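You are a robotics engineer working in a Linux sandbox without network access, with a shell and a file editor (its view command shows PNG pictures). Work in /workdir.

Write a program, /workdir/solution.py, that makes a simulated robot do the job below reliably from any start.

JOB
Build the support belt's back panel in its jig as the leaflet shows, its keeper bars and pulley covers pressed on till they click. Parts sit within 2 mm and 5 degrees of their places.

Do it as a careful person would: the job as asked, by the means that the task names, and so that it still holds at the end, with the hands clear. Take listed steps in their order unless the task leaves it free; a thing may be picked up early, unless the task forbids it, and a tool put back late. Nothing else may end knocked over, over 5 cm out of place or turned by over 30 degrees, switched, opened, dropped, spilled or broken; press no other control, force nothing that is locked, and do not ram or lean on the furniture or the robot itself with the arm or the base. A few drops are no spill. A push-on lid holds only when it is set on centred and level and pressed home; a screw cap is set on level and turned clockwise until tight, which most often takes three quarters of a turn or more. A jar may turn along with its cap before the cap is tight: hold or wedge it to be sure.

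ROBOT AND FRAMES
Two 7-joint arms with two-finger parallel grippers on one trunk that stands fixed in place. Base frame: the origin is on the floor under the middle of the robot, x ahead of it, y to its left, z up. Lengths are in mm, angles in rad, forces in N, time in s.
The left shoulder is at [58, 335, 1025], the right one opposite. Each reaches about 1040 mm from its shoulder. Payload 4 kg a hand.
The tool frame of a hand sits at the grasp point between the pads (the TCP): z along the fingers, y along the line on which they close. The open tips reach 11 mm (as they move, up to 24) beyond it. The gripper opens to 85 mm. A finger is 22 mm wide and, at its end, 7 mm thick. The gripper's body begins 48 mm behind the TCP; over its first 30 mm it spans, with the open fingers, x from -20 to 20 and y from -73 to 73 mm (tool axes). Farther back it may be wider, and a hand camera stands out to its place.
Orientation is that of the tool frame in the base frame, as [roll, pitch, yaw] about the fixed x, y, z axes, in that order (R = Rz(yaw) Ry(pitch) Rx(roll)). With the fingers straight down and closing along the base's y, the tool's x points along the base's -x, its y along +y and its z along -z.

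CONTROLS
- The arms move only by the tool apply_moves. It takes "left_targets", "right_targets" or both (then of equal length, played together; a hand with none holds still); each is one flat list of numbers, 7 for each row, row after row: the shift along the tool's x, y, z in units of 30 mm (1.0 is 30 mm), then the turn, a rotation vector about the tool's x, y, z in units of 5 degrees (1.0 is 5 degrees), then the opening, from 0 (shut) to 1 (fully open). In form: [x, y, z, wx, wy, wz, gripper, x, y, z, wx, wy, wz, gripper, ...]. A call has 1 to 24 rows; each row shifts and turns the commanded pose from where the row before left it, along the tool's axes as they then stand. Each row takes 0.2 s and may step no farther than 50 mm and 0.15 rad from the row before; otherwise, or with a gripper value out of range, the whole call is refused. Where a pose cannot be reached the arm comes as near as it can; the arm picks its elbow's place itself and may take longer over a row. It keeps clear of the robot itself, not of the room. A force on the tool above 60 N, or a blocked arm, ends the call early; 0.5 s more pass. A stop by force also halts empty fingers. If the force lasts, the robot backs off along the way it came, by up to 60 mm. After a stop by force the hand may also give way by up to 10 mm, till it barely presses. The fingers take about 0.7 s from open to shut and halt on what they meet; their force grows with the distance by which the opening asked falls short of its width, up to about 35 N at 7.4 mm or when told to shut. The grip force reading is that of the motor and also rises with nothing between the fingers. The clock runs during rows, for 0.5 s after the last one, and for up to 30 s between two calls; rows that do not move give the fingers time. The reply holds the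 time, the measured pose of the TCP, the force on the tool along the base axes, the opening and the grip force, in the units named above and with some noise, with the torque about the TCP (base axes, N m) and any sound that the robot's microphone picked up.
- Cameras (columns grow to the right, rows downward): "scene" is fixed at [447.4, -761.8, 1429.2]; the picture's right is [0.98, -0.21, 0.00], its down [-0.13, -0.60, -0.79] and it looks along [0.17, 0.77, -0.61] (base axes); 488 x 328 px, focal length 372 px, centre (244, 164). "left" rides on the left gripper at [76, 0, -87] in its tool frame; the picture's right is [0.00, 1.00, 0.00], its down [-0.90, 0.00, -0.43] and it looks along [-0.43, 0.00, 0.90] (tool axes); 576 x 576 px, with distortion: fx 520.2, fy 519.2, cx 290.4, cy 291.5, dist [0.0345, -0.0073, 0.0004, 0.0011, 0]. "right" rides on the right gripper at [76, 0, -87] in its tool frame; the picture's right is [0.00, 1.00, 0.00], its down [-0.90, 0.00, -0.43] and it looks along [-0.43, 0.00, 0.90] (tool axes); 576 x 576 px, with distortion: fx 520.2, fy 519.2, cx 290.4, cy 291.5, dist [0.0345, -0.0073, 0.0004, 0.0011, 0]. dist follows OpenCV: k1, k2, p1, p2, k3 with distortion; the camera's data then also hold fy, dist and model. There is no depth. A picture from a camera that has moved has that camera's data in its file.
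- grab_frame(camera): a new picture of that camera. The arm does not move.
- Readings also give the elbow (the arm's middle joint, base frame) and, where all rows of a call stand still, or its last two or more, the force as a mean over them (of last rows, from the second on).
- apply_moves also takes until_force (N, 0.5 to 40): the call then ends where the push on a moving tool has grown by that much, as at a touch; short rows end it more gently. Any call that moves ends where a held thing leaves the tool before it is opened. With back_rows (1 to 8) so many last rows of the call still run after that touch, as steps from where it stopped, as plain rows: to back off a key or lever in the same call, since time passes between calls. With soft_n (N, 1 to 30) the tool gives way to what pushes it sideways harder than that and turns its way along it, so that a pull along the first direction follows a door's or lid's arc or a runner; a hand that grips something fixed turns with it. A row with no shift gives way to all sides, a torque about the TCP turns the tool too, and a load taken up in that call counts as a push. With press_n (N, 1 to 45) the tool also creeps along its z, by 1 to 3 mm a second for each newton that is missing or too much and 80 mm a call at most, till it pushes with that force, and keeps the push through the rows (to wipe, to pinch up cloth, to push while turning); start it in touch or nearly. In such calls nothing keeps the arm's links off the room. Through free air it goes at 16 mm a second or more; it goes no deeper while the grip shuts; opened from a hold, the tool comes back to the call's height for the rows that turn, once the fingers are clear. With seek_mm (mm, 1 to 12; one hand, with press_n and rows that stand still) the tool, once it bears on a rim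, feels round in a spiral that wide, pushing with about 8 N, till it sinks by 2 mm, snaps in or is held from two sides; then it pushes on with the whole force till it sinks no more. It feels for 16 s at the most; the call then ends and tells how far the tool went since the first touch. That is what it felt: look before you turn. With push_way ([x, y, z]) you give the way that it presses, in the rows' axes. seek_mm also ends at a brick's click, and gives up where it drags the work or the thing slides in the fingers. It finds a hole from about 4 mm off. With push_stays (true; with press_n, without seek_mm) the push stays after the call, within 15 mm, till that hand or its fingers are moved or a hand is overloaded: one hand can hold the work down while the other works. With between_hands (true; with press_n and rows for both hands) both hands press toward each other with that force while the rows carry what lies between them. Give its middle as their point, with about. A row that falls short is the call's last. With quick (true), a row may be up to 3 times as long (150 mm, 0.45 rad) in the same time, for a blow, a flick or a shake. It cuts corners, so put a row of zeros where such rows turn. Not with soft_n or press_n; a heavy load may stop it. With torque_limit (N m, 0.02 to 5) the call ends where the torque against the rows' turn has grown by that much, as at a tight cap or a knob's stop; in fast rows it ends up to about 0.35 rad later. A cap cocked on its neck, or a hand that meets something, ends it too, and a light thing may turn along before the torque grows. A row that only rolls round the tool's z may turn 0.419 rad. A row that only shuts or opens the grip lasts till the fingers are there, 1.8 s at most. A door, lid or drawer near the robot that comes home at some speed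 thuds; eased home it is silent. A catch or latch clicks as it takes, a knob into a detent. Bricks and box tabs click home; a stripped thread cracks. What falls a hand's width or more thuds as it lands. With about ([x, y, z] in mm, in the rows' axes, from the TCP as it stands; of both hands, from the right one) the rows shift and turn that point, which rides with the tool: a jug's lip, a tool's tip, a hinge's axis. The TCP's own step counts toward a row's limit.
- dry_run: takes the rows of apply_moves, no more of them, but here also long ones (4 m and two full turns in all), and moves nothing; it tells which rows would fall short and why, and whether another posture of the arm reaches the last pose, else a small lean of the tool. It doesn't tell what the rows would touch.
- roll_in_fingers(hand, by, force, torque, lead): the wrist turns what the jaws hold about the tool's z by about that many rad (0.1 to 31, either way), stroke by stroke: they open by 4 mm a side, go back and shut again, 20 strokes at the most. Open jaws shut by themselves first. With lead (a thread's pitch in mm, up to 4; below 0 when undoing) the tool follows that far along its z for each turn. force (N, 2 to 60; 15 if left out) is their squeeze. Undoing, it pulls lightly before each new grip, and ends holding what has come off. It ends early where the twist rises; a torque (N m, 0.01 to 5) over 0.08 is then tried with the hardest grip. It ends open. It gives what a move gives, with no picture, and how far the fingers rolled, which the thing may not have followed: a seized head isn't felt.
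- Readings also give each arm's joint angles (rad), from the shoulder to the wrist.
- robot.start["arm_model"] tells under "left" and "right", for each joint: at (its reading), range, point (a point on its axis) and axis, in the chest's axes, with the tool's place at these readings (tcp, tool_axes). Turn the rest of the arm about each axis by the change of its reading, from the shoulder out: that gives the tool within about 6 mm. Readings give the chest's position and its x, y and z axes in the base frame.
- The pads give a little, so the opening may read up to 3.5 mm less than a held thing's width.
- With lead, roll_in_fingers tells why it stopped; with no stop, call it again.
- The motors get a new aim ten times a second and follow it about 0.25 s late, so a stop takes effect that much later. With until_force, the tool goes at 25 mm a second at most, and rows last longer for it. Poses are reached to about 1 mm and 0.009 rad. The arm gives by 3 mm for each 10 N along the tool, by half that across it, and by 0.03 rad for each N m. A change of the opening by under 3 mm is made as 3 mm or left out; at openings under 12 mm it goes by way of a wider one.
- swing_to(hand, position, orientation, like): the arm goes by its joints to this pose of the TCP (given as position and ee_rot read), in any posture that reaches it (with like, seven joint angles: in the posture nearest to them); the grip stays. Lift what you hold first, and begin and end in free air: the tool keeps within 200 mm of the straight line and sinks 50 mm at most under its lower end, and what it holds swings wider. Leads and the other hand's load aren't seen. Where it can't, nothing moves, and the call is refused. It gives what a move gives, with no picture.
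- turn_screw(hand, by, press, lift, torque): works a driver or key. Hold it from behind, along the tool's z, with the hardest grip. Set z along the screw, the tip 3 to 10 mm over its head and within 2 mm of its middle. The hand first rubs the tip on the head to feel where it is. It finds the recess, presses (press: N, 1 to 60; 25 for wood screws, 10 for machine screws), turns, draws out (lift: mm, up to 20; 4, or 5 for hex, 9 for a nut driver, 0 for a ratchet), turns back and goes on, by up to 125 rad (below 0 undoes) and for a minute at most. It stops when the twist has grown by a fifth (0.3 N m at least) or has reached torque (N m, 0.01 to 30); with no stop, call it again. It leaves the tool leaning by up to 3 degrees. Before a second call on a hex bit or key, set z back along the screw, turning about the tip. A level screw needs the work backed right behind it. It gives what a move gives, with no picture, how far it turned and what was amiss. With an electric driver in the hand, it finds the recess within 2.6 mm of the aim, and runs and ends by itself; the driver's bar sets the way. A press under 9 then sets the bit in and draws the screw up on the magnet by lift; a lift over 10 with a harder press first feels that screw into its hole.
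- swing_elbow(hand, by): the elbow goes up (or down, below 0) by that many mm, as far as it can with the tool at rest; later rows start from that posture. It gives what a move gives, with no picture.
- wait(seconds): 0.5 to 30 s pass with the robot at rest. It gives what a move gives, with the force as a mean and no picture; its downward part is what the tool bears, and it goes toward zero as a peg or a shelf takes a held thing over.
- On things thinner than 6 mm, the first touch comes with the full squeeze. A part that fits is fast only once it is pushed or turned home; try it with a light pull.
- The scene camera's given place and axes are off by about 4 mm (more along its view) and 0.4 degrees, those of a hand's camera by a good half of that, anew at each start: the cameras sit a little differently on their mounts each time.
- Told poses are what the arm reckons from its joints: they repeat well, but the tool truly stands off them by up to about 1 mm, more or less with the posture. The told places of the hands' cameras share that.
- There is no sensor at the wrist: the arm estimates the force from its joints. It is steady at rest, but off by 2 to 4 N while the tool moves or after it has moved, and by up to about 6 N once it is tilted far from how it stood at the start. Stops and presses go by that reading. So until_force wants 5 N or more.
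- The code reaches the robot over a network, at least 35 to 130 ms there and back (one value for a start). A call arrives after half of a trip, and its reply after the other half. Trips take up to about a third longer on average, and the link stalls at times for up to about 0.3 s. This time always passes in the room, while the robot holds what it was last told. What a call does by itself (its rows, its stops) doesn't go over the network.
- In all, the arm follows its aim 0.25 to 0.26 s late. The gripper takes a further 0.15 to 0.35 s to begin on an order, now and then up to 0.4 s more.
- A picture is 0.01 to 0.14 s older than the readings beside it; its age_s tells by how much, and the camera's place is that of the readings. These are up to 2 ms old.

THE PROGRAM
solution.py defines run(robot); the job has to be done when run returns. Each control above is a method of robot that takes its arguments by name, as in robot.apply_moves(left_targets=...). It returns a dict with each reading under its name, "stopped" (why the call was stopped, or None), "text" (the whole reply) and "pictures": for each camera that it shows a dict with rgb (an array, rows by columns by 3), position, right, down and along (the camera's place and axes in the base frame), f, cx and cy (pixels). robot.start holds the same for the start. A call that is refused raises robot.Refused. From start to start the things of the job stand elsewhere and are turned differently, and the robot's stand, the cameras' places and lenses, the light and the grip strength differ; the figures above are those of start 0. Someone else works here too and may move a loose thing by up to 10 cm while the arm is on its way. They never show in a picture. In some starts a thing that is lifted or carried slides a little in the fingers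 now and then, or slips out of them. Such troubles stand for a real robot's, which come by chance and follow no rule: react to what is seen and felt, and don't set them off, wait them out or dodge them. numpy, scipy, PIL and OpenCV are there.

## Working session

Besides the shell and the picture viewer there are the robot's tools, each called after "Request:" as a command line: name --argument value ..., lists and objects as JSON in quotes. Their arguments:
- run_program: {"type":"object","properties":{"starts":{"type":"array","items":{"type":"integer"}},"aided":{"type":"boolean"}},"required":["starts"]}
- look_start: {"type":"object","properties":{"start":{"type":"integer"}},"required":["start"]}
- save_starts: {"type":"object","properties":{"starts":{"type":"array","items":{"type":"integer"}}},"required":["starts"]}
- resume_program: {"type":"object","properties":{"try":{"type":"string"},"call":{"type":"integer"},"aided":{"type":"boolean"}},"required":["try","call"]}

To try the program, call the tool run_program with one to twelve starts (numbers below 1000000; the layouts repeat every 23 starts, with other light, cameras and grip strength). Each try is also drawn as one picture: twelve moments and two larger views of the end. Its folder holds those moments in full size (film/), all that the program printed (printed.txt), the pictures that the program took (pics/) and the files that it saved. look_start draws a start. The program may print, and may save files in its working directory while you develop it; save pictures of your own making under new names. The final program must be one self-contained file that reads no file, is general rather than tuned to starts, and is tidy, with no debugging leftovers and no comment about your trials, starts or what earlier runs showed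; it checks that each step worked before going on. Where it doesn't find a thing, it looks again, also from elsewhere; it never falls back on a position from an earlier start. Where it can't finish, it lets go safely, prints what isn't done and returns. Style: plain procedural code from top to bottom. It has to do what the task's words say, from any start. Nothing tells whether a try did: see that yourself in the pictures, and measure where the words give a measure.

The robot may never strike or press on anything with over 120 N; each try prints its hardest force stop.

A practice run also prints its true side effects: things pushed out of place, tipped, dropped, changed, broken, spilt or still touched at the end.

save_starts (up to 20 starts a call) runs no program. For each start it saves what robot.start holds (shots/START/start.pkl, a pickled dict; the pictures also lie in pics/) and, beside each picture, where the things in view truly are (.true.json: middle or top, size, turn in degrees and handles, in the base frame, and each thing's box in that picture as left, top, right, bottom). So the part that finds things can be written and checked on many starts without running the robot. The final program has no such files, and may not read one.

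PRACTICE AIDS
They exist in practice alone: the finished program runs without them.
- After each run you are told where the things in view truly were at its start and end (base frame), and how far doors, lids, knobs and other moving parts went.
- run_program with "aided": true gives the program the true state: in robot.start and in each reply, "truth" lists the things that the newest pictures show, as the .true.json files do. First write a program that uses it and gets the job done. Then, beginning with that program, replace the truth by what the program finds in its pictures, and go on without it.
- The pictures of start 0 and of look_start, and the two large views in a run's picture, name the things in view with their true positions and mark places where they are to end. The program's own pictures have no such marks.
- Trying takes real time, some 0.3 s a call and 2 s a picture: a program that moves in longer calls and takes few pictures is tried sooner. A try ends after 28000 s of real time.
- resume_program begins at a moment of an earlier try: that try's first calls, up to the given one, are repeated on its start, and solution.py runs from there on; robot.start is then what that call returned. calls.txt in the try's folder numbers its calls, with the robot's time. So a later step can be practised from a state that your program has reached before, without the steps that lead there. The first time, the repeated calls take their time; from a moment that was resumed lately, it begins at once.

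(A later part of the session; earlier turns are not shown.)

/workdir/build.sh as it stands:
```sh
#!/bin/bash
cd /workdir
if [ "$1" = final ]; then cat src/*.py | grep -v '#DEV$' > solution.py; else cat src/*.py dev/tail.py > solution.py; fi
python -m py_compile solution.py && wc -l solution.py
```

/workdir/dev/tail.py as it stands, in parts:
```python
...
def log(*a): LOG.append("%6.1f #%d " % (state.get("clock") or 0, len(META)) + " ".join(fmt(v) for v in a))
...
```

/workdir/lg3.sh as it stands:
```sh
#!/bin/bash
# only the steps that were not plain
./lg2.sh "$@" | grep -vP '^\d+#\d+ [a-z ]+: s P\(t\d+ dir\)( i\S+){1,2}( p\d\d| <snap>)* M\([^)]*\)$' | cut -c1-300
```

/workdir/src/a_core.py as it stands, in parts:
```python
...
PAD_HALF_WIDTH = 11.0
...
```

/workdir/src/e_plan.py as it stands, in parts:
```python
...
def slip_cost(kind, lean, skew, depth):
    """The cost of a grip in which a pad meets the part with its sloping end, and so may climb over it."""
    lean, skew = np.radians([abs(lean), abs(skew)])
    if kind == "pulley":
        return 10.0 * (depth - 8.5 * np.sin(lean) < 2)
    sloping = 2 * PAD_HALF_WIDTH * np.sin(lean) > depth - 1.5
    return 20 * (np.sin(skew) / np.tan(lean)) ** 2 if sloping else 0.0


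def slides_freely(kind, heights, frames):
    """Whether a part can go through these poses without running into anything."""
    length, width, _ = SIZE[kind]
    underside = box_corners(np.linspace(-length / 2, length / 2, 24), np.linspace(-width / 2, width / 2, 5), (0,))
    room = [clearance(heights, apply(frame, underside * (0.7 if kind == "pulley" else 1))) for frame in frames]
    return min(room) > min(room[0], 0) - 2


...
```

Request:
run_program --starts '[209,211,219,221,226,220]'

```text
start 209: the program ran to its end; ended at 617 s after 401 calls; force stops 0; side effects: none; picture: runs/028_start209/film.png
truly, at the start (base frame, mm): wide stay middle [605.0, 304.0, 755.0], turned -85.0 degrees; wide stay middle [633.0, 207.0, 755.0], turned -86.0 degrees; narrow stay middle [609.0, 250.0, 755.0], turned -85.0 degrees; narrow stay middle [618.0, 145.0, 755.0], turned -85.0 degrees; lace pulley middle [596.0, -400.0, 752.0], turned -38.0 degrees; lace pulley middle [727.0, -411.0, 752.0], turned 74.0 degrees; lace pulley middle [563.0, -265.0, 748.0], turned 163.0 degrees; lace pulley middle [540.0, -327.0, 751.0], turned 83.0 degrees; keeper bar middle [731.0, 234.0, 752.0], turned -85.0 degrees; pulley cover middle [782.0, -320.0, 752.0], turned -65.0 degrees; keeper bar middle [810.0, 241.0, 752.0], turned -86.0 degrees; pulley cover middle [804.0, -416.0, 752.0], turned -164.0 degrees; stay board middle [666.0, 229.0, 744.0], turned -85.0 degrees; pulley board middle [682.0, -379.0, 744.0], turned -91.0 degrees
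truly, at the end (base frame, mm): wide stay middle [719.0, -115.0, 761.0], turned -91.0 degrees; wide stay middle [719.0, -77.0, 761.0], turned -90.0 degrees; narrow stay middle [719.0, -149.0, 761.0], turned -90.0 degrees; narrow stay middle [720.0, -42.0, 761.0], turned -90.0 degrees; keeper bar middle [789.0, -96.0, 763.0], turned -90.0 degrees; pulley cover middle [720.0, 12.0, 769.0], turned -90.0 degrees; keeper bar middle [651.0, -96.0, 763.0], turned -90.0 degrees; pulley cover middle [719.0, -204.0, 769.0], turned -90.0 degrees; pulley board middle [682.0, -379.0, 744.0], turned -91.0 degrees; stay board middle [666.0, 229.0, 744.0], turned -85.0 degrees
Trying again: the pulley no longer lies where it did.
The back panel is built.

start 211: the program ran to its end; ended at 646 s after 426 calls; force stops 0; side effects: none; picture: runs/028_start211/film.png
truly, at the start (base frame, mm): wide stay middle [622.0, 351.0, 755.0], turned -90.0 degrees; wide stay middle [621.0, 243.0, 755.0], turned -90.0 degrees; narrow stay middle [621.0, 297.0, 755.0], turned -90.0 degrees; narrow stay middle [627.0, 209.0, 755.0], turned 86.0 degrees; lace pulley middle [678.0, -323.0, 752.0], turned 22.0 degrees; lace pulley middle [563.0, -312.0, 752.0], turned -34.0 degrees; lace pulley middle [708.0, -233.0, 752.0], turned -68.0 degrees; lace pulley middle [554.0, -383.0, 752.0], turned 67.0 degrees; keeper bar middle [761.0, 284.0, 752.0], turned 79.0 degrees; pulley cover middle [790.0, -280.0, 752.0], turned -143.0 degrees; keeper bar middle [840.0, 341.0, 744.0], turned -90.0 degrees; pulley cover middle [801.0, -379.0, 752.0], turned 87.0 degrees; stay board middle [676.0, 271.0, 744.0], turned -90.0 degrees; pulley board middle [691.0, -332.0, 744.0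], turned -88.0 degrees; back shell middle [720.0, -45.0, 760.0], turned -90.0 degrees; panel jig middle [720.0, -45.0, 748.0], turned -90.0 degrees
truly, at the end (base frame, mm): wide stay middle [719.0, -27.0, 761.0], turned -90.0 degrees; wide stay middle [720.0, -65.0, 761.0], turned -90.0 degrees; narrow stay middle [719.0, -100.0, 761.0], turned -90.0 degrees; narrow stay middle [719.0, 8.0, 761.0], turned 90.0 degrees; lace pulley middle [697.0, -154.0, 759.0], turned -68.0 degrees; keeper bar middle [788.0, -46.0, 763.0], turned -90.0 degrees; pulley cover middle [719.0, 62.0, 769.0], turned -90.0 degrees; keeper bar middle [650.0, -46.0, 763.0], turned -90.0 degrees; pulley cover middle [719.0, -154.0, 769.0], turned 90.0 degrees; pulley board middle [691.0, -332.0, 744.0], turned -88.0 degrees; stay board middle [676.0, 271.0, 744.0], turned -90.0 degrees
Trying again: the narrow stay no longer lies where it did.
Trying again: the keeper bar is not between the fingers.
Trying again: the keeper bar is not between the fingers.
The back panel is built.

start 219: the program ran to its end; ended at 614 s after 417 calls; force stops 0; side effects: none; picture: runs/028_start219/film.png
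truly, at the start (base frame, mm): wide stay middle [616.0, 356.0, 755.0], turned 95.0 degrees; wide stay middle [643.0, 236.0, 755.0], turned -92.0 degrees; narrow stay middle [645.0, 289.0, 755.0], turned -92.0 degrees; narrow stay middle [641.0, 184.0, 755.0], turned -92.0 degrees; lace pulley middle [686.0, -239.0, 752.0], turned -167.0 degrees; lace pulley middle [551.0, -384.0, 752.0], turned 58.0 degrees; lace pulley middle [587.0, -302.0, 752.0], turned -101.0 degrees; lace pulley middle [656.0, -315.0, 752.0], turned 170.0 degrees; keeper bar middle [774.0, 358.0, 752.0], turned 92.0 degrees; pulley cover middle [754.0, -258.0, 752.0], turned 20.0 degrees; keeper bar middle [816.0, 258.0, 752.0], turned -92.0 degrees; pulley cover middle [778.0, -373.0, 752.0], turned 145.0 degrees; stay board middle [699.0, 262.0, 744.0], turned -92.0 degrees; back shell middle [720.0, -45.0, 760.0], turned -90.0 degrees; panel jig middle [720.0, -45.0, 748.0], turned -90.0 degrees
truly, at the end (base frame, mm): wide stay middle [719.0, -65.0, 761.0], turned 90.0 degrees; wide stay middle [720.0, -27.0, 761.0], turned -90.0 degrees; narrow stay middle [719.0, 8.0, 761.0], turned -90.0 degrees; narrow stay middle [719.0, -100.0, 761.0], turned -90.0 degrees; keeper bar middle [788.0, -46.0, 763.0], turned -90.0 degrees; pulley cover middle [719.0, 62.0, 769.0], turned 90.0 degrees; keeper bar middle [650.0, -46.0, 763.0], turned 90.0 degrees; pulley board middle [690.0, -330.0, 744.0], turned -90.0 degrees; stay board middle [699.0, 262.0, 744.0], turned -92.0 degrees
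Trying again: the keeper bar is not between the fingers.
Trying again: the cover no longer lies where it did.
The back panel is built.

start 221: the program ran to its end; ended at 641 s after 414 calls; force stops 0; side effects: none; picture: runs/028_start221/film.png
truly, at the start (base frame, mm): wide stay middle [617.0, 307.0, 755.0], turned -87.0 degrees; wide stay middle [696.0, 94.0, 749.0], turned 91.0 degrees; narrow stay middle [620.0, 253.0, 755.0], turned -87.0 degrees; narrow stay middle [625.0, 147.0, 755.0], turned -87.0 degrees; lace pulley middle [625.0, -303.0, 752.0], turned 115.0 degrees; lace pulley middle [576.0, -258.0, 744.0], turned -90.0 degrees; lace pulley middle [552.0, -367.0, 752.0], turned -118.0 degrees; lace pulley middle [546.0, -315.0, 750.0], turned -23.0 degrees; keeper bar middle [741.0, 234.0, 752.0], turned -87.0 degrees; pulley cover middle [797.0, -309.0, 752.0], turned 179.0 degrees; keeper bar middle [815.0, 312.0, 752.0], turned 99.0 degrees; pulley cover middle [640.0, -410.0, 752.0], turned -96.0 degrees; pulley board middle [690.0, -380.0, 744.0], turned -90.0 degrees; stay board middle [676.0, 230.0, 744.0], turned -87.0 degrees; back shell middle [720.0, -95.0, 760.0], turned -90.0 degrees; panel jig middle [720.0, -95.0, 748.0], turned -90.0 degrees
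truly, at the end (base frame, mm): wide stay middle [719.0, -115.0, 761.0], turned -90.0 degrees; wide stay middle [719.0, -77.0, 761.0], turned -90.0 degrees; narrow stay middle [719.0, -150.0, 761.0], turned -90.0 degrees; narrow stay middle [719.0, -41.0, 761.0], turned -90.0 degrees; keeper bar middle [788.0, -95.0, 763.0], turned -90.0 degrees; pulley cover middle [719.0, -203.0, 769.0], turned 90.0 degrees; keeper bar middle [650.0, -95.0, 763.0], turned 90.0 degrees; pulley cover middle [719.0, 13.0, 769.0], turned -90.0 degrees; pulley board middle [690.0, -380.0, 744.0], turned -90.0 degrees; stay board middle [676.0, 230.0, 744.0], turned -87.0 degrees
Trying again: the keeper bar no longer lies where it did.
The back panel is built.

start 226: the program ran to its end; ended at 596 s after 399 calls; force stops 0; side effects: none; picture: runs/028_start226/film.png
truly, at the start (base frame, mm): wide stay middle [651.0, 340.0, 755.0], turned -92.0 degrees; wide stay middle [648.0, 232.0, 755.0], turned -92.0 degrees; narrow stay middle [650.0, 286.0, 755.0], turned -92.0 degrees; narrow stay middle [665.0, 157.0, 755.0], turned -106.0 degrees; lace pulley middle [606.0, -345.0, 752.0], turned 126.0 degrees; lace pulley middle [755.0, -230.0, 752.0], turned 7.0 degrees; lace pulley middle [714.0, -279.0, 752.0], turned 133.0 degrees; lace pulley middle [612.0, -258.0, 752.0], turned 114.0 degrees; keeper bar middle [769.0, 257.0, 752.0], turned -92.0 degrees; pulley cover middle [540.0, -265.0, 751.0], turned -31.0 degrees; keeper bar middle [821.0, 256.0, 752.0], turned -92.0 degrees; pulley cover middle [717.0, -358.0, 752.0], turned -165.0 degrees; stay board middle [704.0, 259.0, 744.0], turned -92.0 degrees; back shell middle [720.0, -45.0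, 760.0], turned -90.0 degrees; panel jig middle [720.0, -45.0, 748.0], turned -90.0 degrees
truly, at the end (base frame, mm): wide stay middle [720.0, -27.0, 761.0], turned -90.0 degrees; wide stay middle [720.0, -64.0, 761.0], turned -90.0 degrees; narrow stay middle [719.0, -100.0, 761.0], turned -90.0 degrees; narrow stay middle [719.0, 9.0, 761.0], turned -90.0 degrees; lace pulley middle [697.0, -153.0, 759.0], turned 7.0 degrees; keeper bar middle [788.0, -45.0, 763.0], turned -90.0 degrees; pulley cover middle [719.0, 63.0, 769.0], turned -90.0 degrees; keeper bar middle [650.0, -45.0, 763.0], turned 90.0 degrees; pulley cover middle [719.0, -153.0, 769.0], turned -90.0 degrees; pulley board middle [681.0, -325.0, 744.0], turned -92.0 degrees; stay board middle [704.0, 259.0, 744.0], turned -92.0 degrees
Trying again: the narrow stay no longer lies where it did.
Trying again: the keeper bar is not between the fingers.
The back panel is built.

start 220: the program ran to its end; ended at 593 s after 411 calls; force stops 0; side effects: none; picture: runs/028_start220/film.png
truly, at the start (base frame, mm): wide stay middle [597.0, 356.0, 754.0], turned 60.0 degrees; wide stay middle [635.0, 227.0, 755.0], turned -90.0 degrees; narrow stay middle [632.0, 263.0, 755.0], turned -93.0 degrees; narrow stay middle [652.0, 143.0, 755.0], turned -96.0 degrees; lace pulley middle [544.0, -255.0, 752.0], turned 130.0 degrees; lace pulley middle [775.0, -317.0, 752.0], turned -37.0 degrees; lace pulley middle [581.0, -348.0, 752.0], turned 157.0 degrees; lace pulley middle [603.0, -237.0, 752.0], turned 9.0 degrees; keeper bar middle [755.0, 255.0, 752.0], turned -90.0 degrees; pulley cover middle [681.0, -366.0, 752.0], turned -129.0 degrees; keeper bar middle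 [845.0, 318.0, 752.0], turned -49.0 degrees; pulley cover middle [743.0, -236.0, 752.0], turned -95.0 degrees; pulley board middle [667.0, -325.0, 744.0], turned -90.0 degrees; stay board middle [690.0, 255.0, 744.0], turned -90.0 degrees
truly, at the end (base frame, mm): wide stay middle [720.0, -65.0, 761.0], turned 90.0 degrees; wide stay middle [719.0, -27.0, 761.0], turned -90.0 degrees; narrow stay middle [719.0, -100.0, 761.0], turned -90.0 degrees; narrow stay middle [719.0, 8.0, 761.0], turned -90.0 degrees; keeper bar middle [789.0, -46.0, 763.0], turned -90.0 degrees; pulley cover middle [720.0, 62.0, 769.0], turned -90.0 degrees; keeper bar middle [651.0, -46.0, 763.0], turned -90.0 degrees; pulley cover middle [719.0, -154.0, 769.0], turned -90.0 degrees; pulley board middle [667.0, -325.0, 744.0], turned -90.0 degrees; stay board middle [690.0, 255.0, 744.0], turned -90.0 degrees
The back panel is built.
```

```bash
cd /workdir && ./lg3.sh 028_start209 028_start211 028_start219 028_start221 028_start226 028_start220 | cut -c1-260 | head -150
```

```text
## 028_start209
112#20 wide stay: s P(t0 dir) i4.5 i2.5 i0.5 M(-0.3 -0.2 -0.2|0.4 s0.93)
351#66 pulley: s P(t41 dir) i15.4 i15.5 i14.5 i-0.3 M(0.1 0.7 0.8|0.9 s0.81)
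470#93 pulley: s P(t0 dir) [#97 the pulley no longer lies where it did] s P(t0 dir) i0.6 M(0.7 -0.2 0.8|1.0 s0.81)
564#114 cover: s P(t0 dir) i1.1 p22 <snap> p34 M(0.2 -0.1 1.2|1.3 s0.86) | end  613.3 
## 028_start211
149#29 narrow stay: s P(t0 dir) [#33 the narrow stay no longer lies where it did] s P(t0 dir) i-0.1 M(-0.5 -0.2 0.2|1.1 s0.94)
239#49 keeper bar: s P(t0 dir) [#54 the keeper bar is not between the fingers] s P(t0 dir) i4.1 <snap> p22 M(0.2 -0.0 1.5|1.8 s0.82)
323#63 keeper bar: s P(t0 stage) lay#67 [#67 the keeper bar is not between the fingers] s P(t0 dir) i6.7 i6.6 i6.5 i2.0 <snap> p22 M(0.3 0.0 1.1|1.2 s0.83)
601#121 cover: s P(t0 dir) i0.9 <snap> p22 M(0.2 -0.1 1.4|1.5 s0.82) | end  642.3 
## 028_start219
182#36 narrow stay: s P(t0 dir) i2.4 i2.4 i2.1 i-0.2 M(-0.1 0.2 1.0|1.7 s0.91)
282#56 keeper bar: s P(t0 dir) [#60 the keeper bar is not between the fingers] s P(t0 dir) i1.8 <snap> p22 M(-0.2 0.1 1.3|1.5 s0.74)
431#85 pulley: s P(t0 dir) i14.2 i13.8 i-0.9 M(0.5 -0.4 0.4|0.6 s0.79)
471#95 pulley: s P(t0 dir) i14.9 i14.9 i-0.1 M(0.4 -0.4 0.1|0.4 s0.79)
554#114 cover: s P(t0 dir) [#119 the cover no longer lies where it did] s P(t0 dir) i1.3 <snap> p22 M(0.1 -0.1 1.2|1.3 s0.82) | end  610.9 
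## 028_start221
109#20 wide stay: s P(t92 stage) lay#24 s P(t0 dir) i0.4 M(0.1 -0.1 -0.2|0.4 s0.94)
261#49 keeper bar: s P(t0 dir) [#54 the keeper bar no longer lies where it did] s P(t0 dir) i2.5 <snap> p22 M(0.3 -0.0 1.6|1.7 s0.85)
433#80 pulley: s P(t0 dir) i14.8 i14.8 i-0.3 M(0.2 0.1 0.2|0.3 s0.78)
512#99 pulley: s P(t0 dir) i15.3 i15.3 i0.0 M(0.6 -0.2 0.3|0.5 s0.76)
593#118 cover: s P(t0 dir) i2.5 <snap> p22 M(0.1 -0.1 1.2|1.5 s0.82) | end  637.4 
## 028_start226
142#28 narrow stay: s P(t0 dir) [#32 the narrow stay no longer lies where it did] s P(t0 dir) i0.0 M(-0.0 -0.2 0.2|0.9 s0.95)
284#57 keeper bar: s P(t0 dir) [#61 the keeper bar is not between the fingers] s P(t0 dir) i2.4 <snap> p22 M(0.1 0.1 1.1|1.4 s0.86)
551#113 cover: s P(t0 dir) i1.5 <snap> p22 M(-0.0 0.1 1.6|2.6 s0.72) | end  592.3 
## 028_start220
70#12 wide stay: s P(t13 dir) i2.9 i2.9 i2.8 i0.5 M(0.4 0.0 -0.2|0.7 s0.92)
159#32 narrow stay: s P(t0 dir) i4.9 i2.9 i0.2 M(0.0 -0.6 1.0|1.4 s0.93)
204#42 narrow stay: s P(t0 dir) i4.3 i2.7 i2.3 i2.6 i-0.1 M(-0.0 0.2 0.7|0.9 s0.91)
463#97 pulley: s P(t0 dir) i15.9 i15.7 i15.2 i0.1 M(0.6 0.2 0.2|0.2 s0.76)
547#117 cover: s P(t0 dir) i1.3 p22 <snap> p34 M(0.0 0.1 1.1|1.4 s0.81) | end  589.7 
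```

```bash
cd /workdir && grep -n -B9 -A6 "SETBACK the keeper bar is not" runs/028_start211/log.txt runs/028_start219/log.txt runs/028_start226/log.txt | cut -d/ -f2- | cut -c1-250
```

```text
028_start211/log.txt-66- 240.8 #50 review wide stay True [ 0.39 -0.36] 0.91
028_start211/log.txt-67- 240.8 #50 review wide stay True [0.25 0.19] 0.92
028_start211/log.txt-68- 240.8 #50 review narrow stay True [-0.14 -0.2 ] 0.95
028_start211/log.txt-69- 240.8 #50 review narrow stay True [-0.19 -0.13] 0.91
028_start211/log.txt-70- 243.6 #51 survey [690.72 260.43 748.12] ((keeper bar [761. 285. 748.] 0.86) (keeper bar [838. 341. 746.] 0.80))
028_start211/log.txt-71- 253.3 #53 part [761.35 284.27 747.86] 78.76 0.00 (3.82 True 30 [ 0.57 -0.   -0.82 -8.1  -0.   27.56])
028_start211/log.txt-72- 258.1 #54 hover [-0.24 -0.   -0.03] [-0.    0.02  0.03] 0.92
028_start211/log.txt-73- 262.8 #54 gripped 18.10 [ 0.37  0.01 -0.42] [2.2 0.8 1.7]
028_start211/log.txt-74- 266.2 #54   move left [700.9 242.  817.1] off [  0.18 251.32  -0.82] stopped in row 6 (left hand): the held thing left the tool; the commanded pose is now the 
028_start211/log.txt:75: 266.2 #54 SETBACK the keeper bar is not between the fingers
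028_start211/log.txt-76- 271.8 #55 review wide stay True [ 0.38 -0.17] 0.91
028_start211/log.txt-77- 271.8 #55 review wide stay True [0.16 0.37] 0.92
028_start211/log.txt-78- 271.8 #55 review narrow stay True [-0.2  -0.02] 0.95
028_start211/log.txt-79- 271.8 #55 review narrow stay True [-0.21  0.13] 0.93
028_start211/log.txt-80- 274.6 #56 survey [700.9  242.   747.93] ((keeper bar [707. 275. 747.] 0.88) (keeper bar [838. 341. 746.] 0.81))
028_start211/log.txt-81- 284.3 #58 part [707.06 274.91 747.86] 74.11 0.00 (3.80 True 30 [ 0.57 -0.   -0.82 -8.1   0.   27.56])
--
028_start211/log.txt-96- 323.7 #63 misfit keeper bar [ 0.23 -0.03  1.48] [0.24 0.16 1.78] 0.82
028_start211/log.txt-97- 323.7 #63 ===== keeper bar [-69.   0.  18.]
028_start211/log.txt-98- 326.9 #63   move left [ 660.2  259.2 1160.2] off [ 0.32 -1.83  2.15] 
028_start211/log.txt-99- 326.9 #64 survey [689.81 260.11 747.92] ((keeper bar [838. 340. 747.] 0.77))
028_start211/log.txt-100- 337.2 #66 part [839.8  341.48 739.86] -89.90 0.00 (18.11 False 45 [  0.66   0.38  -0.64 -76.1   -6.99  25.43])
028_start211/log.txt-101- 345.4 #67 hover [-0.33  0.28  0.14] [-0.06 -0.21  0.11] 0.88
028_start211/log.txt-102- 350.1 #67 gripped 18.10 [-0.15  0.41  0.32] [ 0.2  0.1 -2.2]
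028_start211/log.txt-103- 351.8 #67 lay down [701.24 352.11 748.48] 0.00
028_start211/log.txt-104- 353.6 #67   move left [726.3 417.7 815.6] off [103.46  65.52   0.  ] stopped in row 5 (left hand): the held thing left the tool; the commanded pose is now the 
028_start211/log.txt:105: 353.6 #67 SETBACK the keeper bar is not between the fingers
028_start211/log.txt-106- 359.3 #68 survey [726.3  417.7  747.92] ((keeper bar [821. 363. 749.] 0.81))
028_start211/log.txt-107- 368.2 #70 part [821.1  362.29 747.86] -61.59 0.00 (0.78 True 30 [ 0.42 -0.   -0.91 -3.85  0.   28.  ])
028_start211/log.txt-108- 370.7 #71 hover [ 0.04 -0.25 -0.03] [ 0.01  0.   -0.01] 0.89
028_start211/log.txt-109- 375.5 #71 gripped 18.10 [0.33 0.38 0.54] [0.6 0.5 0.4]
028_start211/log.txt-110- 382.7 #72 held [-0.16 -0.03 -0.  ] [-0.   -0.    0.08] 0.88 loose z -0.0 pitch 0.0 
028_start211/log.txt-111- 382.7 #72 shell [720.27 -45.18 739.8 ] 0.05 [ 0.46 -0.3  -0.12]
--
028_start219/log.txt-89- 278.8 #54   move left [788.8 -46.4 794.4] off [ 0.  -0.1 -0.9] stopped in row 6 (left hand): the arm was blocked; the commanded pose is now the measured 
028_start219/log.txt-90- 278.8 #54 pressed 0 34 [ 0.4  -0.33  0.42] [-1.5 -1.6  3.3] True
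028_start219/log.txt-91- 282.8 #56 misfit keeper bar [ 0.1  -0.08  1.78] [0.12 0.24 2.39] 0.73
028_start219/log.txt-92- 282.8 #56 ===== keeper bar [-69.   0.  18.]
028_start219/log.txt-93- 286.1 #57 survey [689.83 259.12 748.89] ((keeper bar [817. 257. 749.] 0.82))
028_start219/log.txt-94- 295.7 #59 part [815.72 257.51 748.76] 88.06 0.00 (6.04 True 45 [ 0.22 -0.13 -0.97 38.99  0.59 27.64])
028_start219/log.txt-95- 299.2 #60 hover [0.22 0.11 0.1 ] [ 0.12 -0.07  0.14] 0.89
028_start219/log.txt-96- 304.4 #60   move left [817.3 295.7 783.5] off [ 0.89 -0.94  7.06] 
028_start219/log.txt-97- 304.4 #60 gripped 0.00 [ 0.94 -1.02  7.1 ] [-1.  -3.2  8.4]
028_start219/log.txt:98: 304.4 #60 SETBACK the keeper bar is not between the fingers
028_start219/log.txt-99- 307.7 #60   move left [817.  297.9 794.7] off [-0.23  2.21 -6.9 ] 
028_start219/log.txt-100- 311.4 #61 survey [817.3  295.7  748.89] ((keeper bar [799. 264. 748.] 0.88))
028_start219/log.txt-101- 320.2 #63 part [799.84 263.59 748.76] 80.92 0.00 (3.15 True 37 [ 0.25 -0.07 -0.97 -1.13  0.3  27.64])
028_start219/log.txt-102- 323.5 #64 hover [0.42 0.12 0.09] [-0.03  0.03  0.05] 0.89
028_start219/log.txt-103- 328.2 #64 gripped 18.00 [-0.2  -0.16  0.9 ] [ 0.8 -1.8  2.8]
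028_start219/log.txt-104- 336.4 #65 held [0.04 0.01 0.  ] [ 0.   -0.   -0.48] 0.87 loose z 0.7 pitch 0.4 
--
028_start226/log.txt-80- 278.6 #55 pressed 0 22 [-0.53  0.3   0.6 ] [ 0.5  1.4 20. ] True
028_start226/log.txt-81- 279.8 #55   move left [784.3 -42.1 798.2] off [ -3.9    2.7  -21.64] 
028_start226/log.txt-82- 284.0 #57 misfit keeper bar [ 0.25 -0.01  1.53] [0.28 0.25 1.63] 0.83
028_start226/log.txt-83- 284.0 #57 ===== keeper bar [-69.   0.  18.]
028_start226/log.txt-84- 287.2 #58 survey [689.17 259.56 747.43] ((keeper bar [822. 256. 748.] 0.88))
028_start226/log.txt-85- 296.9 #60 part [820.95 255.74 747.84] 88.42 0.00 (7.18 True 56 [ 0.19 -0.17 -0.97 39.13  0.78 27.64])
028_start226/log.txt-86- 300.4 #61 hover [ 0.07 -0.03  0.  ] [0.16 0.01 0.12] 0.88
028_start226/log.txt-87- 305.2 #61   move left [822.9 293.4 782.5] off [ 1.51 -1.53  6.94] 
028_start226/log.txt-88- 305.2 #61 gripped 0.00 [ 1.62 -1.55  7.02] [0.6 0.4 6.7]
028_start226/log.txt:89: 305.2 #61 SETBACK the keeper bar is not between the fingers
028_start226/log.txt-90- 308.1 #61   move left [822.2 294.8 794. ] off [-0.68  1.43 -6.6 ] 
028_start226/log.txt-91- 311.8 #62 survey [822.9  293.4  747.43] ((keeper bar [805. 261. 748.] 0.91))
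028_start226/log.txt-92- 321.7 #64 part [804.74 260.84 747.84] 76.99 0.00 (3.13 True 37 [ 0.25 -0.07 -0.97 -1.13  0.3  27.64])
028_start226/log.txt-93- 324.6 #65 hover [-0.03 -0.01  0.25] [ 0.05  0.07 -0.01] 0.93
028_start226/log.txt-94- 329.1 #65 gripped 17.90 [0.01 0.13 1.02] [0.6 0.3 2.8]
028_start226/log.txt-95- 337.3 #66 held [-0.72  0.1  -0.  ] [-0.   0.  -0.5] 0.92 loose z -0.3 pitch -0.1 
```

```bash
cd /workdir && python3 - <<'E'
import glob,re
for f in sorted(glob.glob('runs/0[12]*_start*/log.txt')):
    L=open(f).read().splitlines()
    kind=None
    for i,l in enumerate(L):
        if '=====' in l: kind=l.split('===== ')[1].split(' [')[0]
        m=re.search(r'part \[(.*?)\] (\S+) (\S+) \((\S+) (\w+) (\d+) \[(.*?)\]',l)
        if m and kind in('keeper bar','cover'):
            gap=int(m.group(6)); w=18 if kind=='keeper bar' else 32
            z=[float(v) for v in m.group(7).split()]
            if gap>w+13 or abs(z[1])>0.1:
                g=[x for x in L[i:i+8] if 'gripped' in x]
                print(f.split('/')[1],kind,'tilt',m.group(3),'cost',m.group(4),m.group(5),'gap',gap,z[:3],z[3],'->',g[0].split('gripped')[1][:30] if g else None)
E
grep -c DRAG runs/0[12]*_start*/log.txt | grep -v ":0"
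```

```text
016_start3 keeper bar tilt 9.94 cost 12.74 False gap 31 [0.64, 0.11, -0.76] -18.14 ->  18.80 [ 0.47 -0.26  0.66] [1.
022_start14 keeper bar tilt 0.00 cost 2.26 True gap 37 [0.41, 0.11, -0.91] -3.72 ->  18.00 [ 0.1   0.35 -0.24] [-0
022_start14 cover tilt 0.00 cost 2.08 True gap 51 [0.41, -0.11, -0.91] -3.38 ->  32.00 [0.17 0.67 0.39] [-1.5 
022_start3 keeper bar tilt 9.95 cost 7.42 True gap 56 [0.53, 0.47, -0.71] -40.99 ->  17.90 [-0.13 -0.26  1.25] [0.
022_start3 keeper bar tilt 0.00 cost 13.96 False gap 30 [0.64, 0.11, -0.76] -26.14 ->  17.90 [-0.13 -0.26  1.25] [0.
022_start4 keeper bar tilt 90.33 cost 8.01 False gap 21 [0.09, -1.0, -0.0] -0.36 ->  8.80 [ 0.28 -0.43  0.28] [0.8
022_start4 keeper bar tilt 89.45 cost 8.32 False gap 17 [-0.09, -1.0, -0.0] 0.36 ->  8.80 [ 0.15 -0.77  0.23] [ 0.
022_start4 keeper bar tilt 90.95 cost 9.08 False gap 14 [0.09, -1.0, -0.0] -0.36 ->  8.80 [0.78 0.23 0.61] [0.2 0.
022_start4 keeper bar tilt 0.00 cost 11.36 True gap 38 [0.66, 0.38, -0.64] -68.1 ->  0.00 [0.7  1.08 3.43] [-2.2  
022_start4 keeper bar tilt 0.00 cost 4.20 True gap 37 [0.55, 0.15, -0.82] 32.18 ->  18.80 [0.32 0.04 1.69] [-1.1 
022_start8 keeper bar tilt 40.78 cost 18.16 False gap 30 [0.42, -0.37, -0.83] -3.85 ->  19.20 [0.12 0.36 0.33] [-0.3 
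022_start8 keeper bar tilt 90.43 cost 7.24 False gap 21 [-0.09, -1.0, -0.0] 0.36 ->  9.30 [ 0.12 -0.14 -0.25] [-0.
022_start8 keeper bar tilt 90.61 cost 7.30 False gap 21 [0.09, -1.0, -0.0] -0.36 ->  9.00 [ 0.6  -1.17 -0.36] [0. 
022_start8 keeper bar tilt 90.40 cost 7.12 False gap 21 [0.09, -1.0, -0.0] -0.36 ->  9.00 [-0.02 -0.41 -0.35] [-0.
022_start8 keeper bar tilt 89.43 cost 7.12 False gap 21 [-0.09, -1.0, -0.0] 0.36 ->  9.00 [-0.03 -0.17  0.07] [0.6
022_start8 keeper bar tilt 89.49 cost 7.08 False gap 21 [-0.09, -1.0, -0.0] 0.36 ->  9.00 [ 0.09 -0.26  0.54] [0.3
022_start8 keeper bar tilt 89.75 cost 7.08 False gap 21 [-0.09, -1.0, -0.0] 0.36 ->  9.00 [-0.19 -0.42 -0.22] [0.9
022_start8 keeper bar tilt 89.42 cost 7.09 False gap 21 [-0.09, -1.0, -0.0] 0.36 ->  9.00 [0.14 0.25 0.46] [0.2 0.
023_start1 keeper bar tilt 17.68 cost 24.58 False gap 29 [0.42, -0.53, -0.73] 60.15 ->  0.00 [ 1.14 -0.1   2.88] [0.6
023_start1 keeper bar tilt 7.28 cost 6.18 True gap 45 [0.56, -0.32, -0.77] 31.22 ->  18.90 [ 0.47 -0.08  1.91] [0.
023_start10 keeper bar tilt 0.00 cost 2.33 True gap 37 [0.41, -0.11, -0.91] -3.72 ->  17.90 [ 0.03 -0.46  0.84] [1.
023_start11 keeper bar tilt 0.00 cost 3.14 True gap 37 [0.55, -0.15, -0.82] 0.18 ->  18.00 [ 0.75 -0.51  0.98] [1.
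023_start8 keeper bar tilt 40.88 cost 18.17 False gap 30 [0.42, -0.37, -0.83] -3.85 ->  19.20 [ 0.46 -0.3  -0.06] [-0
023_start9 keeper bar tilt 0.00 cost 2.36 True gap 37 [-0.41, 0.11, -0.91] 3.72 ->  17.90 [ 0.1   0.03 -0.16] [-0
024_start12 keeper bar tilt 0.00 cost 5.28 True gap 37 [-0.55, 0.15, -0.82] 7.82 ->  17.90 [ 0.29 -0.27  0.08] [-0
024_start12 keeper bar tilt 0.00 cost 5.21 True gap 45 [0.37, -0.21, -0.91] 36.67 ->  0.00 [ 1.53 -1.39  7.04] [-1.
024_start12 keeper bar tilt 0.00 cost 2.30 True gap 37 [0.41, -0.11, -0.91] -3.72 ->  17.90 [0.39 0.39 0.74] [ 0.4 
024_start15 keeper bar tilt 0.00 cost 2.31 True gap 37 [-0.41, -0.11, -0.91] 3.72 ->  17.90 [ 0.22 -0.6   0.74] [-0
024_start16 keeper bar tilt 0.00 cost 3.73 True gap 45 [0.37, 0.21, -0.91] -3.33 ->  17.90 [0.28 0.07 1.75] [-1.4 
024_start18 keeper bar tilt 0.00 cost 2.26 True gap 37 [0.41, 0.11, -0.91] -3.72 ->  18.10 [0.5  0.29 0.74] [ 0.5 
024_start19 keeper bar tilt 0.00 cost 5.30 True gap 45 [0.43, -0.25, -0.87] 34.81 ->  0.00 [ 1.45 -2.11  6.66] [ 1.
024_start20 keeper bar tilt 7.78 cost 2.36 True gap 37 [0.41, -0.11, -0.91] -3.72 ->  18.10 [-0.19 -0.18  0.78] [-2
024_start22 keeper bar tilt 0.00 cost 2.28 True gap 37 [0.41, -0.11, -0.91] -3.72 ->  17.90 [ 0.06 -0.64  1.24] [ 0
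024_start5 keeper bar tilt 0.00 cost 3.88 True gap 37 [-0.48, 0.13, -0.87] -34.21 ->  17.90 [-0.24  0.64  0.66] [-0
027_start115 keeper bar tilt 0.00 cost 2.29 True gap 37 [0.41, 0.11, -0.91] -3.72 ->  18.00 [ 0.43 -0.35  1.04] [2.
027_start116 keeper bar tilt 17.31 cost 11.06 True gap 56 [0.57, -0.51, -0.64] 53.62 ->  18.50 [ 0.23 -0.29  1.24] [-0
027_start118 keeper bar tilt 13.65 cost 7.93 True gap 56 [0.57, 0.51, -0.64] -42.38 ->  18.50 [-0.2  -0.35  1.75] [ 0
027_start119 keeper bar tilt 0.00 cost 11.36 True gap 38 [0.66, 0.38, -0.64] -68.1 ->  0.00 [1.33 1.15 4.23] [ 0.8 -
027_start119 keeper bar tilt 0.00 cost 7.23 True gap 41 [0.61, 0.35, -0.71] -42.48 ->  18.90 [0.83 0.18 3.13] [ 1.2 
027_start127 keeper bar tilt 0.00 cost 5.66 True gap 37 [-0.48, 0.13, -0.87] 5.79 ->  18.50 [ 0.12  0.18 -0.13] [-1
027_start127 keeper bar tilt 0.00 cost 6.04 True gap 45 [0.22, -0.13, -0.97] 38.99 ->  17.80 [0.02 0.23 0.55] [ 0.1 
027_start129 keeper bar tilt 0.00 cost 2.26 True gap 37 [0.41, 0.11, -0.91] -3.72 ->  18.00 [0.33 0.18 1.83] [-1.1 
027_start129 cover tilt 0.00 cost 2.08 True gap 51 [0.41, -0.11, -0.91] -3.38 ->  32.80 [ 0.07 -0.73  1.69] [ 0
027_start134 keeper bar tilt 0.00 cost 6.13 True gap 45 [0.56, -0.32, -0.77] 31.22 ->  18.80 [ 1.49 -1.47  5.71] [0.
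027_start134 keeper bar tilt 0.00 cost 2.27 True gap 37 [0.41, -0.11, -0.91] -3.72 ->  18.10 [0.19 0.01 1.35] [1.6 0
028_start211 keeper bar tilt 0.00 cost 18.11 False gap 45 [0.66, 0.38, -0.64] -76.1 ->  18.10 [-0.15  0.41  0.32] [ 0
028_start219 keeper bar tilt 0.00 cost 6.04 True gap 45 [0.22, -0.13, -0.97] 38.99 ->  0.00 [ 0.94 -1.02  7.1 ] [-1.
028_start219 keeper bar tilt 0.00 cost 3.15 True gap 37 [0.25, -0.07, -0.97] -1.13 ->  18.00 [-0.2  -0.16  0.9 ] [ 0
028_start226 keeper bar tilt 0.00 cost 7.18 True gap 56 [0.19, -0.17, -0.97] 39.13 ->  0.00 [ 1.62 -1.55  7.02] [0.6
028_start226 keeper bar tilt 0.00 cost 3.13 True gap 37 [0.25, -0.07, -0.97] -1.13 ->  17.90 [0.01 0.13 1.02] [0.6 0
runs/022_start1/log.txt:2
runs/022_start4/log.txt:1
```

```bash
cd /workdir && cp src/e_plan.py /tmp/e_plan_028.py && python3 - <<'E'
p='src/e_plan.py'
s=open(p).read()
old=s[s.index('    sloping = 2 * PAD'):s.index('def slides_freely')]
s=s.replace(old,'''    sloping = 2 * PAD_HALF_WIDTH * np.sin(lean) > depth - 3
    return 10.0 * (sloping and np.tan(lean) < 1.75 * np.sin(skew))


''')
open(p,'w').write(s)
E
./build.sh && cd dev && cat /tmp/t8_*.txt | grep -E "keeper|cover" | cut -c1-200; echo NEW; (for g in "46 47 48 49 50 51 52 53 54 55 56" "57 58 59 60 61 62 63 64 65 66 67 68"; do python3 t8.py $g > /tmp/n8_${g:0:2}.txt 2>&1 & done; wait); cat /tmp/n8_*.txt | grep -E "keeper|cover|NO|Err" | cut -c1-200
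```

```text
1584 solution.py
46 keeper bar [811.0, 409.0, 752.0] 0 cost 5.5 True gap 30 at [-8.1  -1.45 29.  ] z [ 0.57  0.06 -0.82] 0.8s skew 0 
47 keeper bar [791.0, 356.0, 752.0] 0 cost 8.4 True gap 30 at [-8.1  1.4 27.5] z [ 0.57 -0.06 -0.82] 4.7s skew 0 
47 keeper bar [868.0, 399.0, 752.0] 16 cost 24.6 False gap 29 at [60.15 12.95 25.94] z [ 0.42 -0.53 -0.73] 4.9s skew 0 rest [654.88 384.89 751.84] tilt 22 0.2s
48 keeper bar [731.0, 234.0, 752.0] 0 cost 5.1 True gap 30 at [-10.14   0.    27.04] z [ 0.64 -0.   -0.77] 2.1s skew 0 
48 keeper bar [810.0, 241.0, 752.0] 0 cost 7.5 True gap 30 at [-10.14  -1.39  28.48] z [ 0.64  0.05 -0.76] 2.3s skew 0 
49 keeper bar [758.0, 270.0, 752.0] 0 cost 4.9 True gap 30 at [-8.1   0.   29.06] z [ 0.57 -0.   -0.82] 1.0s skew 0 
49 keeper bar [843.0, 307.0, 752.0] 12 cost 12.7 False gap 31 at [-10.14  -4.3   26.39] z [ 0.64  0.17 -0.75] 4.4s skew 0 rest [636.88 303.7  749.58] tilt 11 0.1s
49 cover [817.0, -309.0, 752.0] 0 cost 3.8 True gap 44 at [-35.52  -0.    25.75] z [ 0.71  0.   -0.71] 0.1s skew 0 
50 keeper bar [761.0, 284.0, 752.0] 0 cost 3.9 True gap 30 at [-8.1   0.   27.56] z [ 0.57 -0.   -0.82] 0.7s skew 0 
50 keeper bar [840.0, 341.0, 744.0] 0 cost 18.1 False gap 45 at [-77.97   0.    25.43] z [ 0.77 -0.   -0.64] 5.5s skew 30 rest [636.53 319.51 747.64] tilt 0 0.1s
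51 keeper bar [820.0, 376.0, 752.0] 0 cost 9.5 True gap 37 at [-34.    -0.    27.88] z [-0.5   0.   -0.87] 2.5s skew -15 
52 keeper bar [743.0, 241.0, 752.0] 0 cost 5.0 True gap 30 at [-10.14   0.    27.04] z [ 0.64 -0.   -0.77] 2.2s skew 0 
52 keeper bar [790.0, 321.0, 752.0] 0 cost 4.9 True gap 30 at [-10.14   0.    27.04] z [ 0.64 -0.   -0.77] 1.5s skew 0 
53 keeper bar [760.0, 291.0, 752.0] 0 cost 4.9 True gap 30 at [-8.1   0.   29.06] z [ 0.57 -0.   -0.82] 1.1s skew 0 
53 keeper bar [805.0, 333.0, 752.0] 0 cost 3.8 True gap 30 at [-8.1   0.   27.56] z [ 0.57 -0.   -0.82] 0.5s skew 0 
54 keeper bar [760.0, 180.0, 752.0] 0 cost 4.9 True gap 30 at [-10.14   0.    27.04] z [ 0.64 -0.   -0.77] 1.4s skew 0 
54 keeper bar [532.0, 231.0, 749.0] 38 cost 18.2 False gap 30 at [-3.85  9.09 28.71] z [ 0.42 -0.37 -0.83] 8.7s skew 0 rest [626.13 228.81 750.31] tilt 11 0.1s
54 cover [546.0, -296.0, 750.0] 22 cost 4.8 True gap 44 at [ 3.5   1.56 30.2 ] z [-0.42 -0.06 -0.9 ] 0.3s skew 0 
55 keeper bar [784.0, 464.0, 752.0] 0 cost 5.3 True gap 30 at [-4.15 -1.52 29.44] z [-0.42  0.06 -0.9 ] 0.8s skew 0 
56 keeper bar [790.0, 355.0, 752.0] 0 cost 4.7 True gap 30 at [-8.1   1.45 29.  ] z [ 0.57 -0.06 -0.82] 0.6s skew 0 
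57 keeper bar [811.0, 359.0, 752.0] 0 cost 6.7 True gap 37 at [-0.1   0.   27.56] z [ 0.57 -0.   -0.82] 1.0s skew -15 
59 keeper bar [755.0, 255.0, 752.0] 0 cost 4.9 True gap 30 at [-8.1   0.   29.06] z [ 0.57 -0.   -0.82] 1.4s skew 0 
59 keeper bar [845.0, 318.0, 752.0] 7 cost 3.8 True gap 30 at [-8.1   0.   27.56] z [ 0.57 -0.   -0.82] 0.4s skew 0 
60 keeper bar [741.0, 234.0, 752.0] 0 cost 5.9 True gap 30 at [-44.1    0.    26.33] z [ 0.71 -0.   -0.71] 2.9s skew 0 
60 keeper bar [815.0, 312.0, 752.0] 0 cost 7.9 True gap 30 at [-8.1  -1.45 29.  ] z [ 0.57  0.06 -0.82] 2.4s skew 0 
61 keeper bar [757.0, 216.0, 752.0] 0 cost 6.0 True gap 30 at [-10.14   0.    28.54] z [ 0.64 -0.   -0.77] 2.0s skew 0 
61 keeper bar [792.0, 286.0, 752.0] 0 cost 8.3 True gap 30 at [ 6.    1.49 29.32] z [-0.5  -0.06 -0.86] 3.9s skew 0 
62 keeper bar [757.0, 282.0, 752.0] 0 cost 5.0 True gap 30 at [-8.1   0.   29.06] z [ 0.57 -0.   -0.82] 1.4s skew 0 
62 keeper bar [838.0, 352.0, 752.0] 0 cost 8.9 True gap 37 at [26.03 -0.   25.43] z [ 0.77 -0.   -0.64] 2.3s skew 15 
64 keeper bar [746.0, 224.0, 752.0] 0 cost 5.1 True gap 30 at [-10.14   0.    27.04] z [ 0.64 -0.   -0.77] 2.2s skew 0 
64 keeper bar [798.0, 228.0, 752.0] 0 cost 7.5 True gap 30 at [-10.14  -1.39  28.48] z [ 0.64  0.05 -0.76] 2.9s skew 0 
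65 keeper bar [769.0, 257.0, 752.0] 0 cost 5.2 True gap 30 at [ 8.1  1.4 27.5] z [-0.57 -0.06 -0.82] 1.2s skew 0 
65 keeper bar [821.0, 256.0, 752.0] 0 cost 13.3 False gap 30 at [ 9.67  3.17 30.67] z [-0.34 -0.13 -0.93] 4.0s skew 0 rest [631.33 254.65 747.91] tilt 0 0.1s
66 keeper bar [824.0, 417.0, 752.0] 9 cost 3.9 True gap 30 at [-10.14   1.34  26.98] z [ 0.64 -0.05 -0.76] 0.3s skew 0 
67 keeper bar [723.0, 425.0, 750.0] 33 cost 7.1 True gap 30 at [-22.    -1.54  30.82] z [ 0.5   0.06 -0.86] 2.0s skew 0 
68 keeper bar [748.0, 191.0, 752.0] 0 cost 6.1 True gap 30 at [-10.14  -0.    28.54] z [ 0.64 -0.   -0.77] 2.1s skew 0 
68 keeper bar [813.0, 271.0, 752.0] 0 cost 8.2 True gap 37 at [-12.1    0.    26.33] z [ 0.71 -0.   -0.71] 3.0s skew -15 
NEW
46 keeper bar [811.0, 409.0, 752.0] 0 cost 4.4 True gap 37 at [-8.1   0.   27.56] z [ 0.57 -0.   -0.82] 0.5s skew 15 
47 keeper bar [791.0, 356.0, 752.0] 0 cost 8.4 True gap 30 at [-8.1  1.4 27.5] z [ 0.57 -0.06 -0.82] 4.5s skew 0 
47 keeper bar [868.0, 399.0, 752.0] 16 cost 24.6 False gap 29 at [60.15 12.95 25.94] z [ 0.42 -0.53 -0.73] 5.8s skew 0 rest [654.88 384.89 751.84] tilt 22 0.2s
48 keeper bar [731.0, 234.0, 752.0] 0 cost 5.1 True gap 30 at [-10.14   0.    27.04] z [ 0.64 -0.   -0.77] 2.3s skew 0 
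48 keeper bar [810.0, 241.0, 752.0] 0 cost 7.5 True gap 30 at [-10.14  -1.39  28.48] z [ 0.64  0.05 -0.76] 2.5s skew 0 
49 keeper bar [758.0, 270.0, 752.0] 0 cost 4.9 True gap 30 at [-8.1   0.   29.06] z [ 0.57 -0.   -0.82] 1.2s skew 0 
49 keeper bar [843.0, 307.0, 752.0] 12 cost 9.6 True gap 56 at [-45.97   0.    25.43] z [ 0.77 -0.   -0.64] 2.8s skew 42 
49 cover [817.0, -309.0, 752.0] 0 cost 3.8 True gap 44 at [-35.52  -0.    25.75] z [ 0.71  0.   -0.71] 0.1s skew 0 
50 keeper bar [761.0, 284.0, 752.0] 0 cost 3.9 True gap 30 at [-8.1   0.   27.56] z [ 0.57 -0.   -0.82] 0.8s skew 0 
50 keeper bar [840.0, 341.0, 744.0] 0 cost 14.2 False gap 45 at [-76.1    0.    26.33] z [ 0.71 -0.   -0.71] 4.2s skew 30 rest [636.53 319.51 747.64] tilt 0 0.1s
51 keeper bar [820.0, 376.0, 752.0] 0 cost 5.5 True gap 37 at [-34.    -0.    27.88] z [-0.5   0.   -0.87] 0.5s skew -15 
52 keeper bar [743.0, 241.0, 752.0] 0 cost 5.0 True gap 30 at [-10.14   0.    27.04] z [ 0.64 -0.   -0.77] 2.1s skew 0 
52 keeper bar [790.0, 321.0, 752.0] 0 cost 4.9 True gap 30 at [-10.14   0.    27.04] z [ 0.64 -0.   -0.77] 1.7s skew 0 
53 keeper bar [760.0, 291.0, 752.0] 0 cost 4.9 True gap 30 at [-8.1   0.   29.06] z [ 0.57 -0.   -0.82] 1.2s skew 0 
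53 keeper bar [805.0, 333.0, 752.0] 0 cost 3.8 True gap 30 at [-8.1   0.   27.56] z [ 0.57 -0.   -0.82] 0.5s skew 0 
54 keeper bar [760.0, 180.0, 752.0] 0 cost 4.9 True gap 30 at [-10.14   0.    27.04] z [ 0.64 -0.   -0.77] 1.6s skew 0 
54 keeper bar [532.0, 231.0, 749.0] 38 cost 18.2 False gap 30 at [-3.85  9.09 28.71] z [ 0.42 -0.37 -0.83] 7.5s skew 0 rest [626.13 228.81 750.31] tilt 11 0.1s
54 cover [546.0, -296.0, 750.0] 22 cost 4.8 True gap 44 at [ 3.5   1.56 30.2 ] z [-0.42 -0.06 -0.9 ] 0.3s skew 0 
55 keeper bar [784.0, 464.0, 752.0] 0 cost 3.7 True gap 37 at [ 8.1  -0.   27.56] z [-0.57  0.   -0.82] 0.3s skew -15 
56 keeper bar [790.0, 355.0, 752.0] 0 cost 3.7 True gap 37 at [-8.1  -0.   27.56] z [ 0.57 -0.   -0.82] 0.3s skew -15 
57 keeper bar [811.0, 359.0, 752.0] 0 cost 4.0 True gap 37 at [-0.1   0.   27.56] z [ 0.57 -0.   -0.82] 0.2s skew -15 
58 keeper bar [774.0, 358.0, 752.0] 0 cost 6.3 True gap 30 at [ 8.1  -1.45 29.  ] z [-0.57  0.06 -0.82] 2.3s skew 0 
58 keeper bar [816.0, 259.0, 752.0] 0 cost 9.4 True gap 45 at [26.03  0.   25.43] z [ 0.77 -0.   -0.64] 3.1s skew -30 
59 keeper bar [755.0, 255.0, 752.0] 0 cost 4.9 True gap 30 at [-8.1   0.   29.06] z [ 0.57 -0.   -0.82] 1.0s skew 0 
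59 keeper bar [845.0, 318.0, 752.0] 7 cost 3.8 True gap 30 at [-8.1   0.   27.56] z [ 0.57 -0.   -0.82] 0.5s skew 0 
60 keeper bar [741.0, 234.0, 752.0] 0 cost 5.9 True gap 30 at [-44.1    0.    26.33] z [ 0.71 -0.   -0.71] 3.1s skew 0 
60 keeper bar [815.0, 312.0, 752.0] 0 cost 6.4 True gap 37 at [-10.14   0.    27.04] z [ 0.64 -0.   -0.77] 1.7s skew 15 
61 keeper bar [757.0, 216.0, 752.0] 0 cost 6.0 True gap 30 at [-10.14   0.    28.54] z [ 0.64 -0.   -0.77] 1.8s skew 0 
61 keeper bar [792.0, 286.0, 752.0] 0 cost 7.3 True gap 37 at [44.1   0.   26.33] z [-0.71  0.   -0.71] 2.4s skew 15 
62 keeper bar [757.0, 282.0, 752.0] 0 cost 5.0 True gap 30 at [-8.1   0.   29.06] z [ 0.57 -0.   -0.82] 1.5s skew 0 
62 keeper bar [838.0, 352.0, 752.0] 0 cost 7.1 True gap 45 at [-13.97   0.    25.43] z [ 0.77 -0.   -0.64] 1.3s skew 30 
64 keeper bar [746.0, 224.0, 752.0] 0 cost 5.1 True gap 30 at [-10.14   0.    27.04] z [ 0.64 -0.   -0.77] 2.0s skew 0 
64 keeper bar [798.0, 228.0, 752.0] 0 cost 6.4 True gap 37 at [-10.14   0.    27.04] z [ 0.64 -0.   -0.77] 1.8s skew 15 
65 keeper bar [769.0, 257.0, 752.0] 0 cost 5.2 True gap 30 at [ 8.1  1.4 27.5] z [-0.57 -0.06 -0.82] 1.5s skew 0 
65 keeper bar [821.0, 256.0, 752.0] 0 cost 13.3 False gap 30 at [ 9.67  3.17 30.67] z [-0.34 -0.13 -0.93] 4.1s skew 0 rest [631.33 254.65 747.91] tilt 0 0.1s
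66 keeper bar [824.0, 417.0, 752.0] 9 cost 3.7 True gap 37 at [-8.1  -0.   27.56] z [ 0.57 -0.   -0.82] 0.3s skew -15 
67 keeper bar [723.0, 425.0, 750.0] 33 cost 7.1 True gap 30 at [-22.    -1.54  30.82] z [ 0.5   0.06 -0.86] 1.9s skew 0 
68 keeper bar [748.0, 191.0, 752.0] 0 cost 6.1 True gap 30 at [-10.14  -0.    28.54] z [ 0.64 -0.   -0.77] 2.2s skew 0 
68 keeper bar [813.0, 271.0, 752.0] 0 cost 6.5 True gap 37 at [-10.14   0.    27.04] z [ 0.64 -0.   -0.77] 1.4s skew -15 
```

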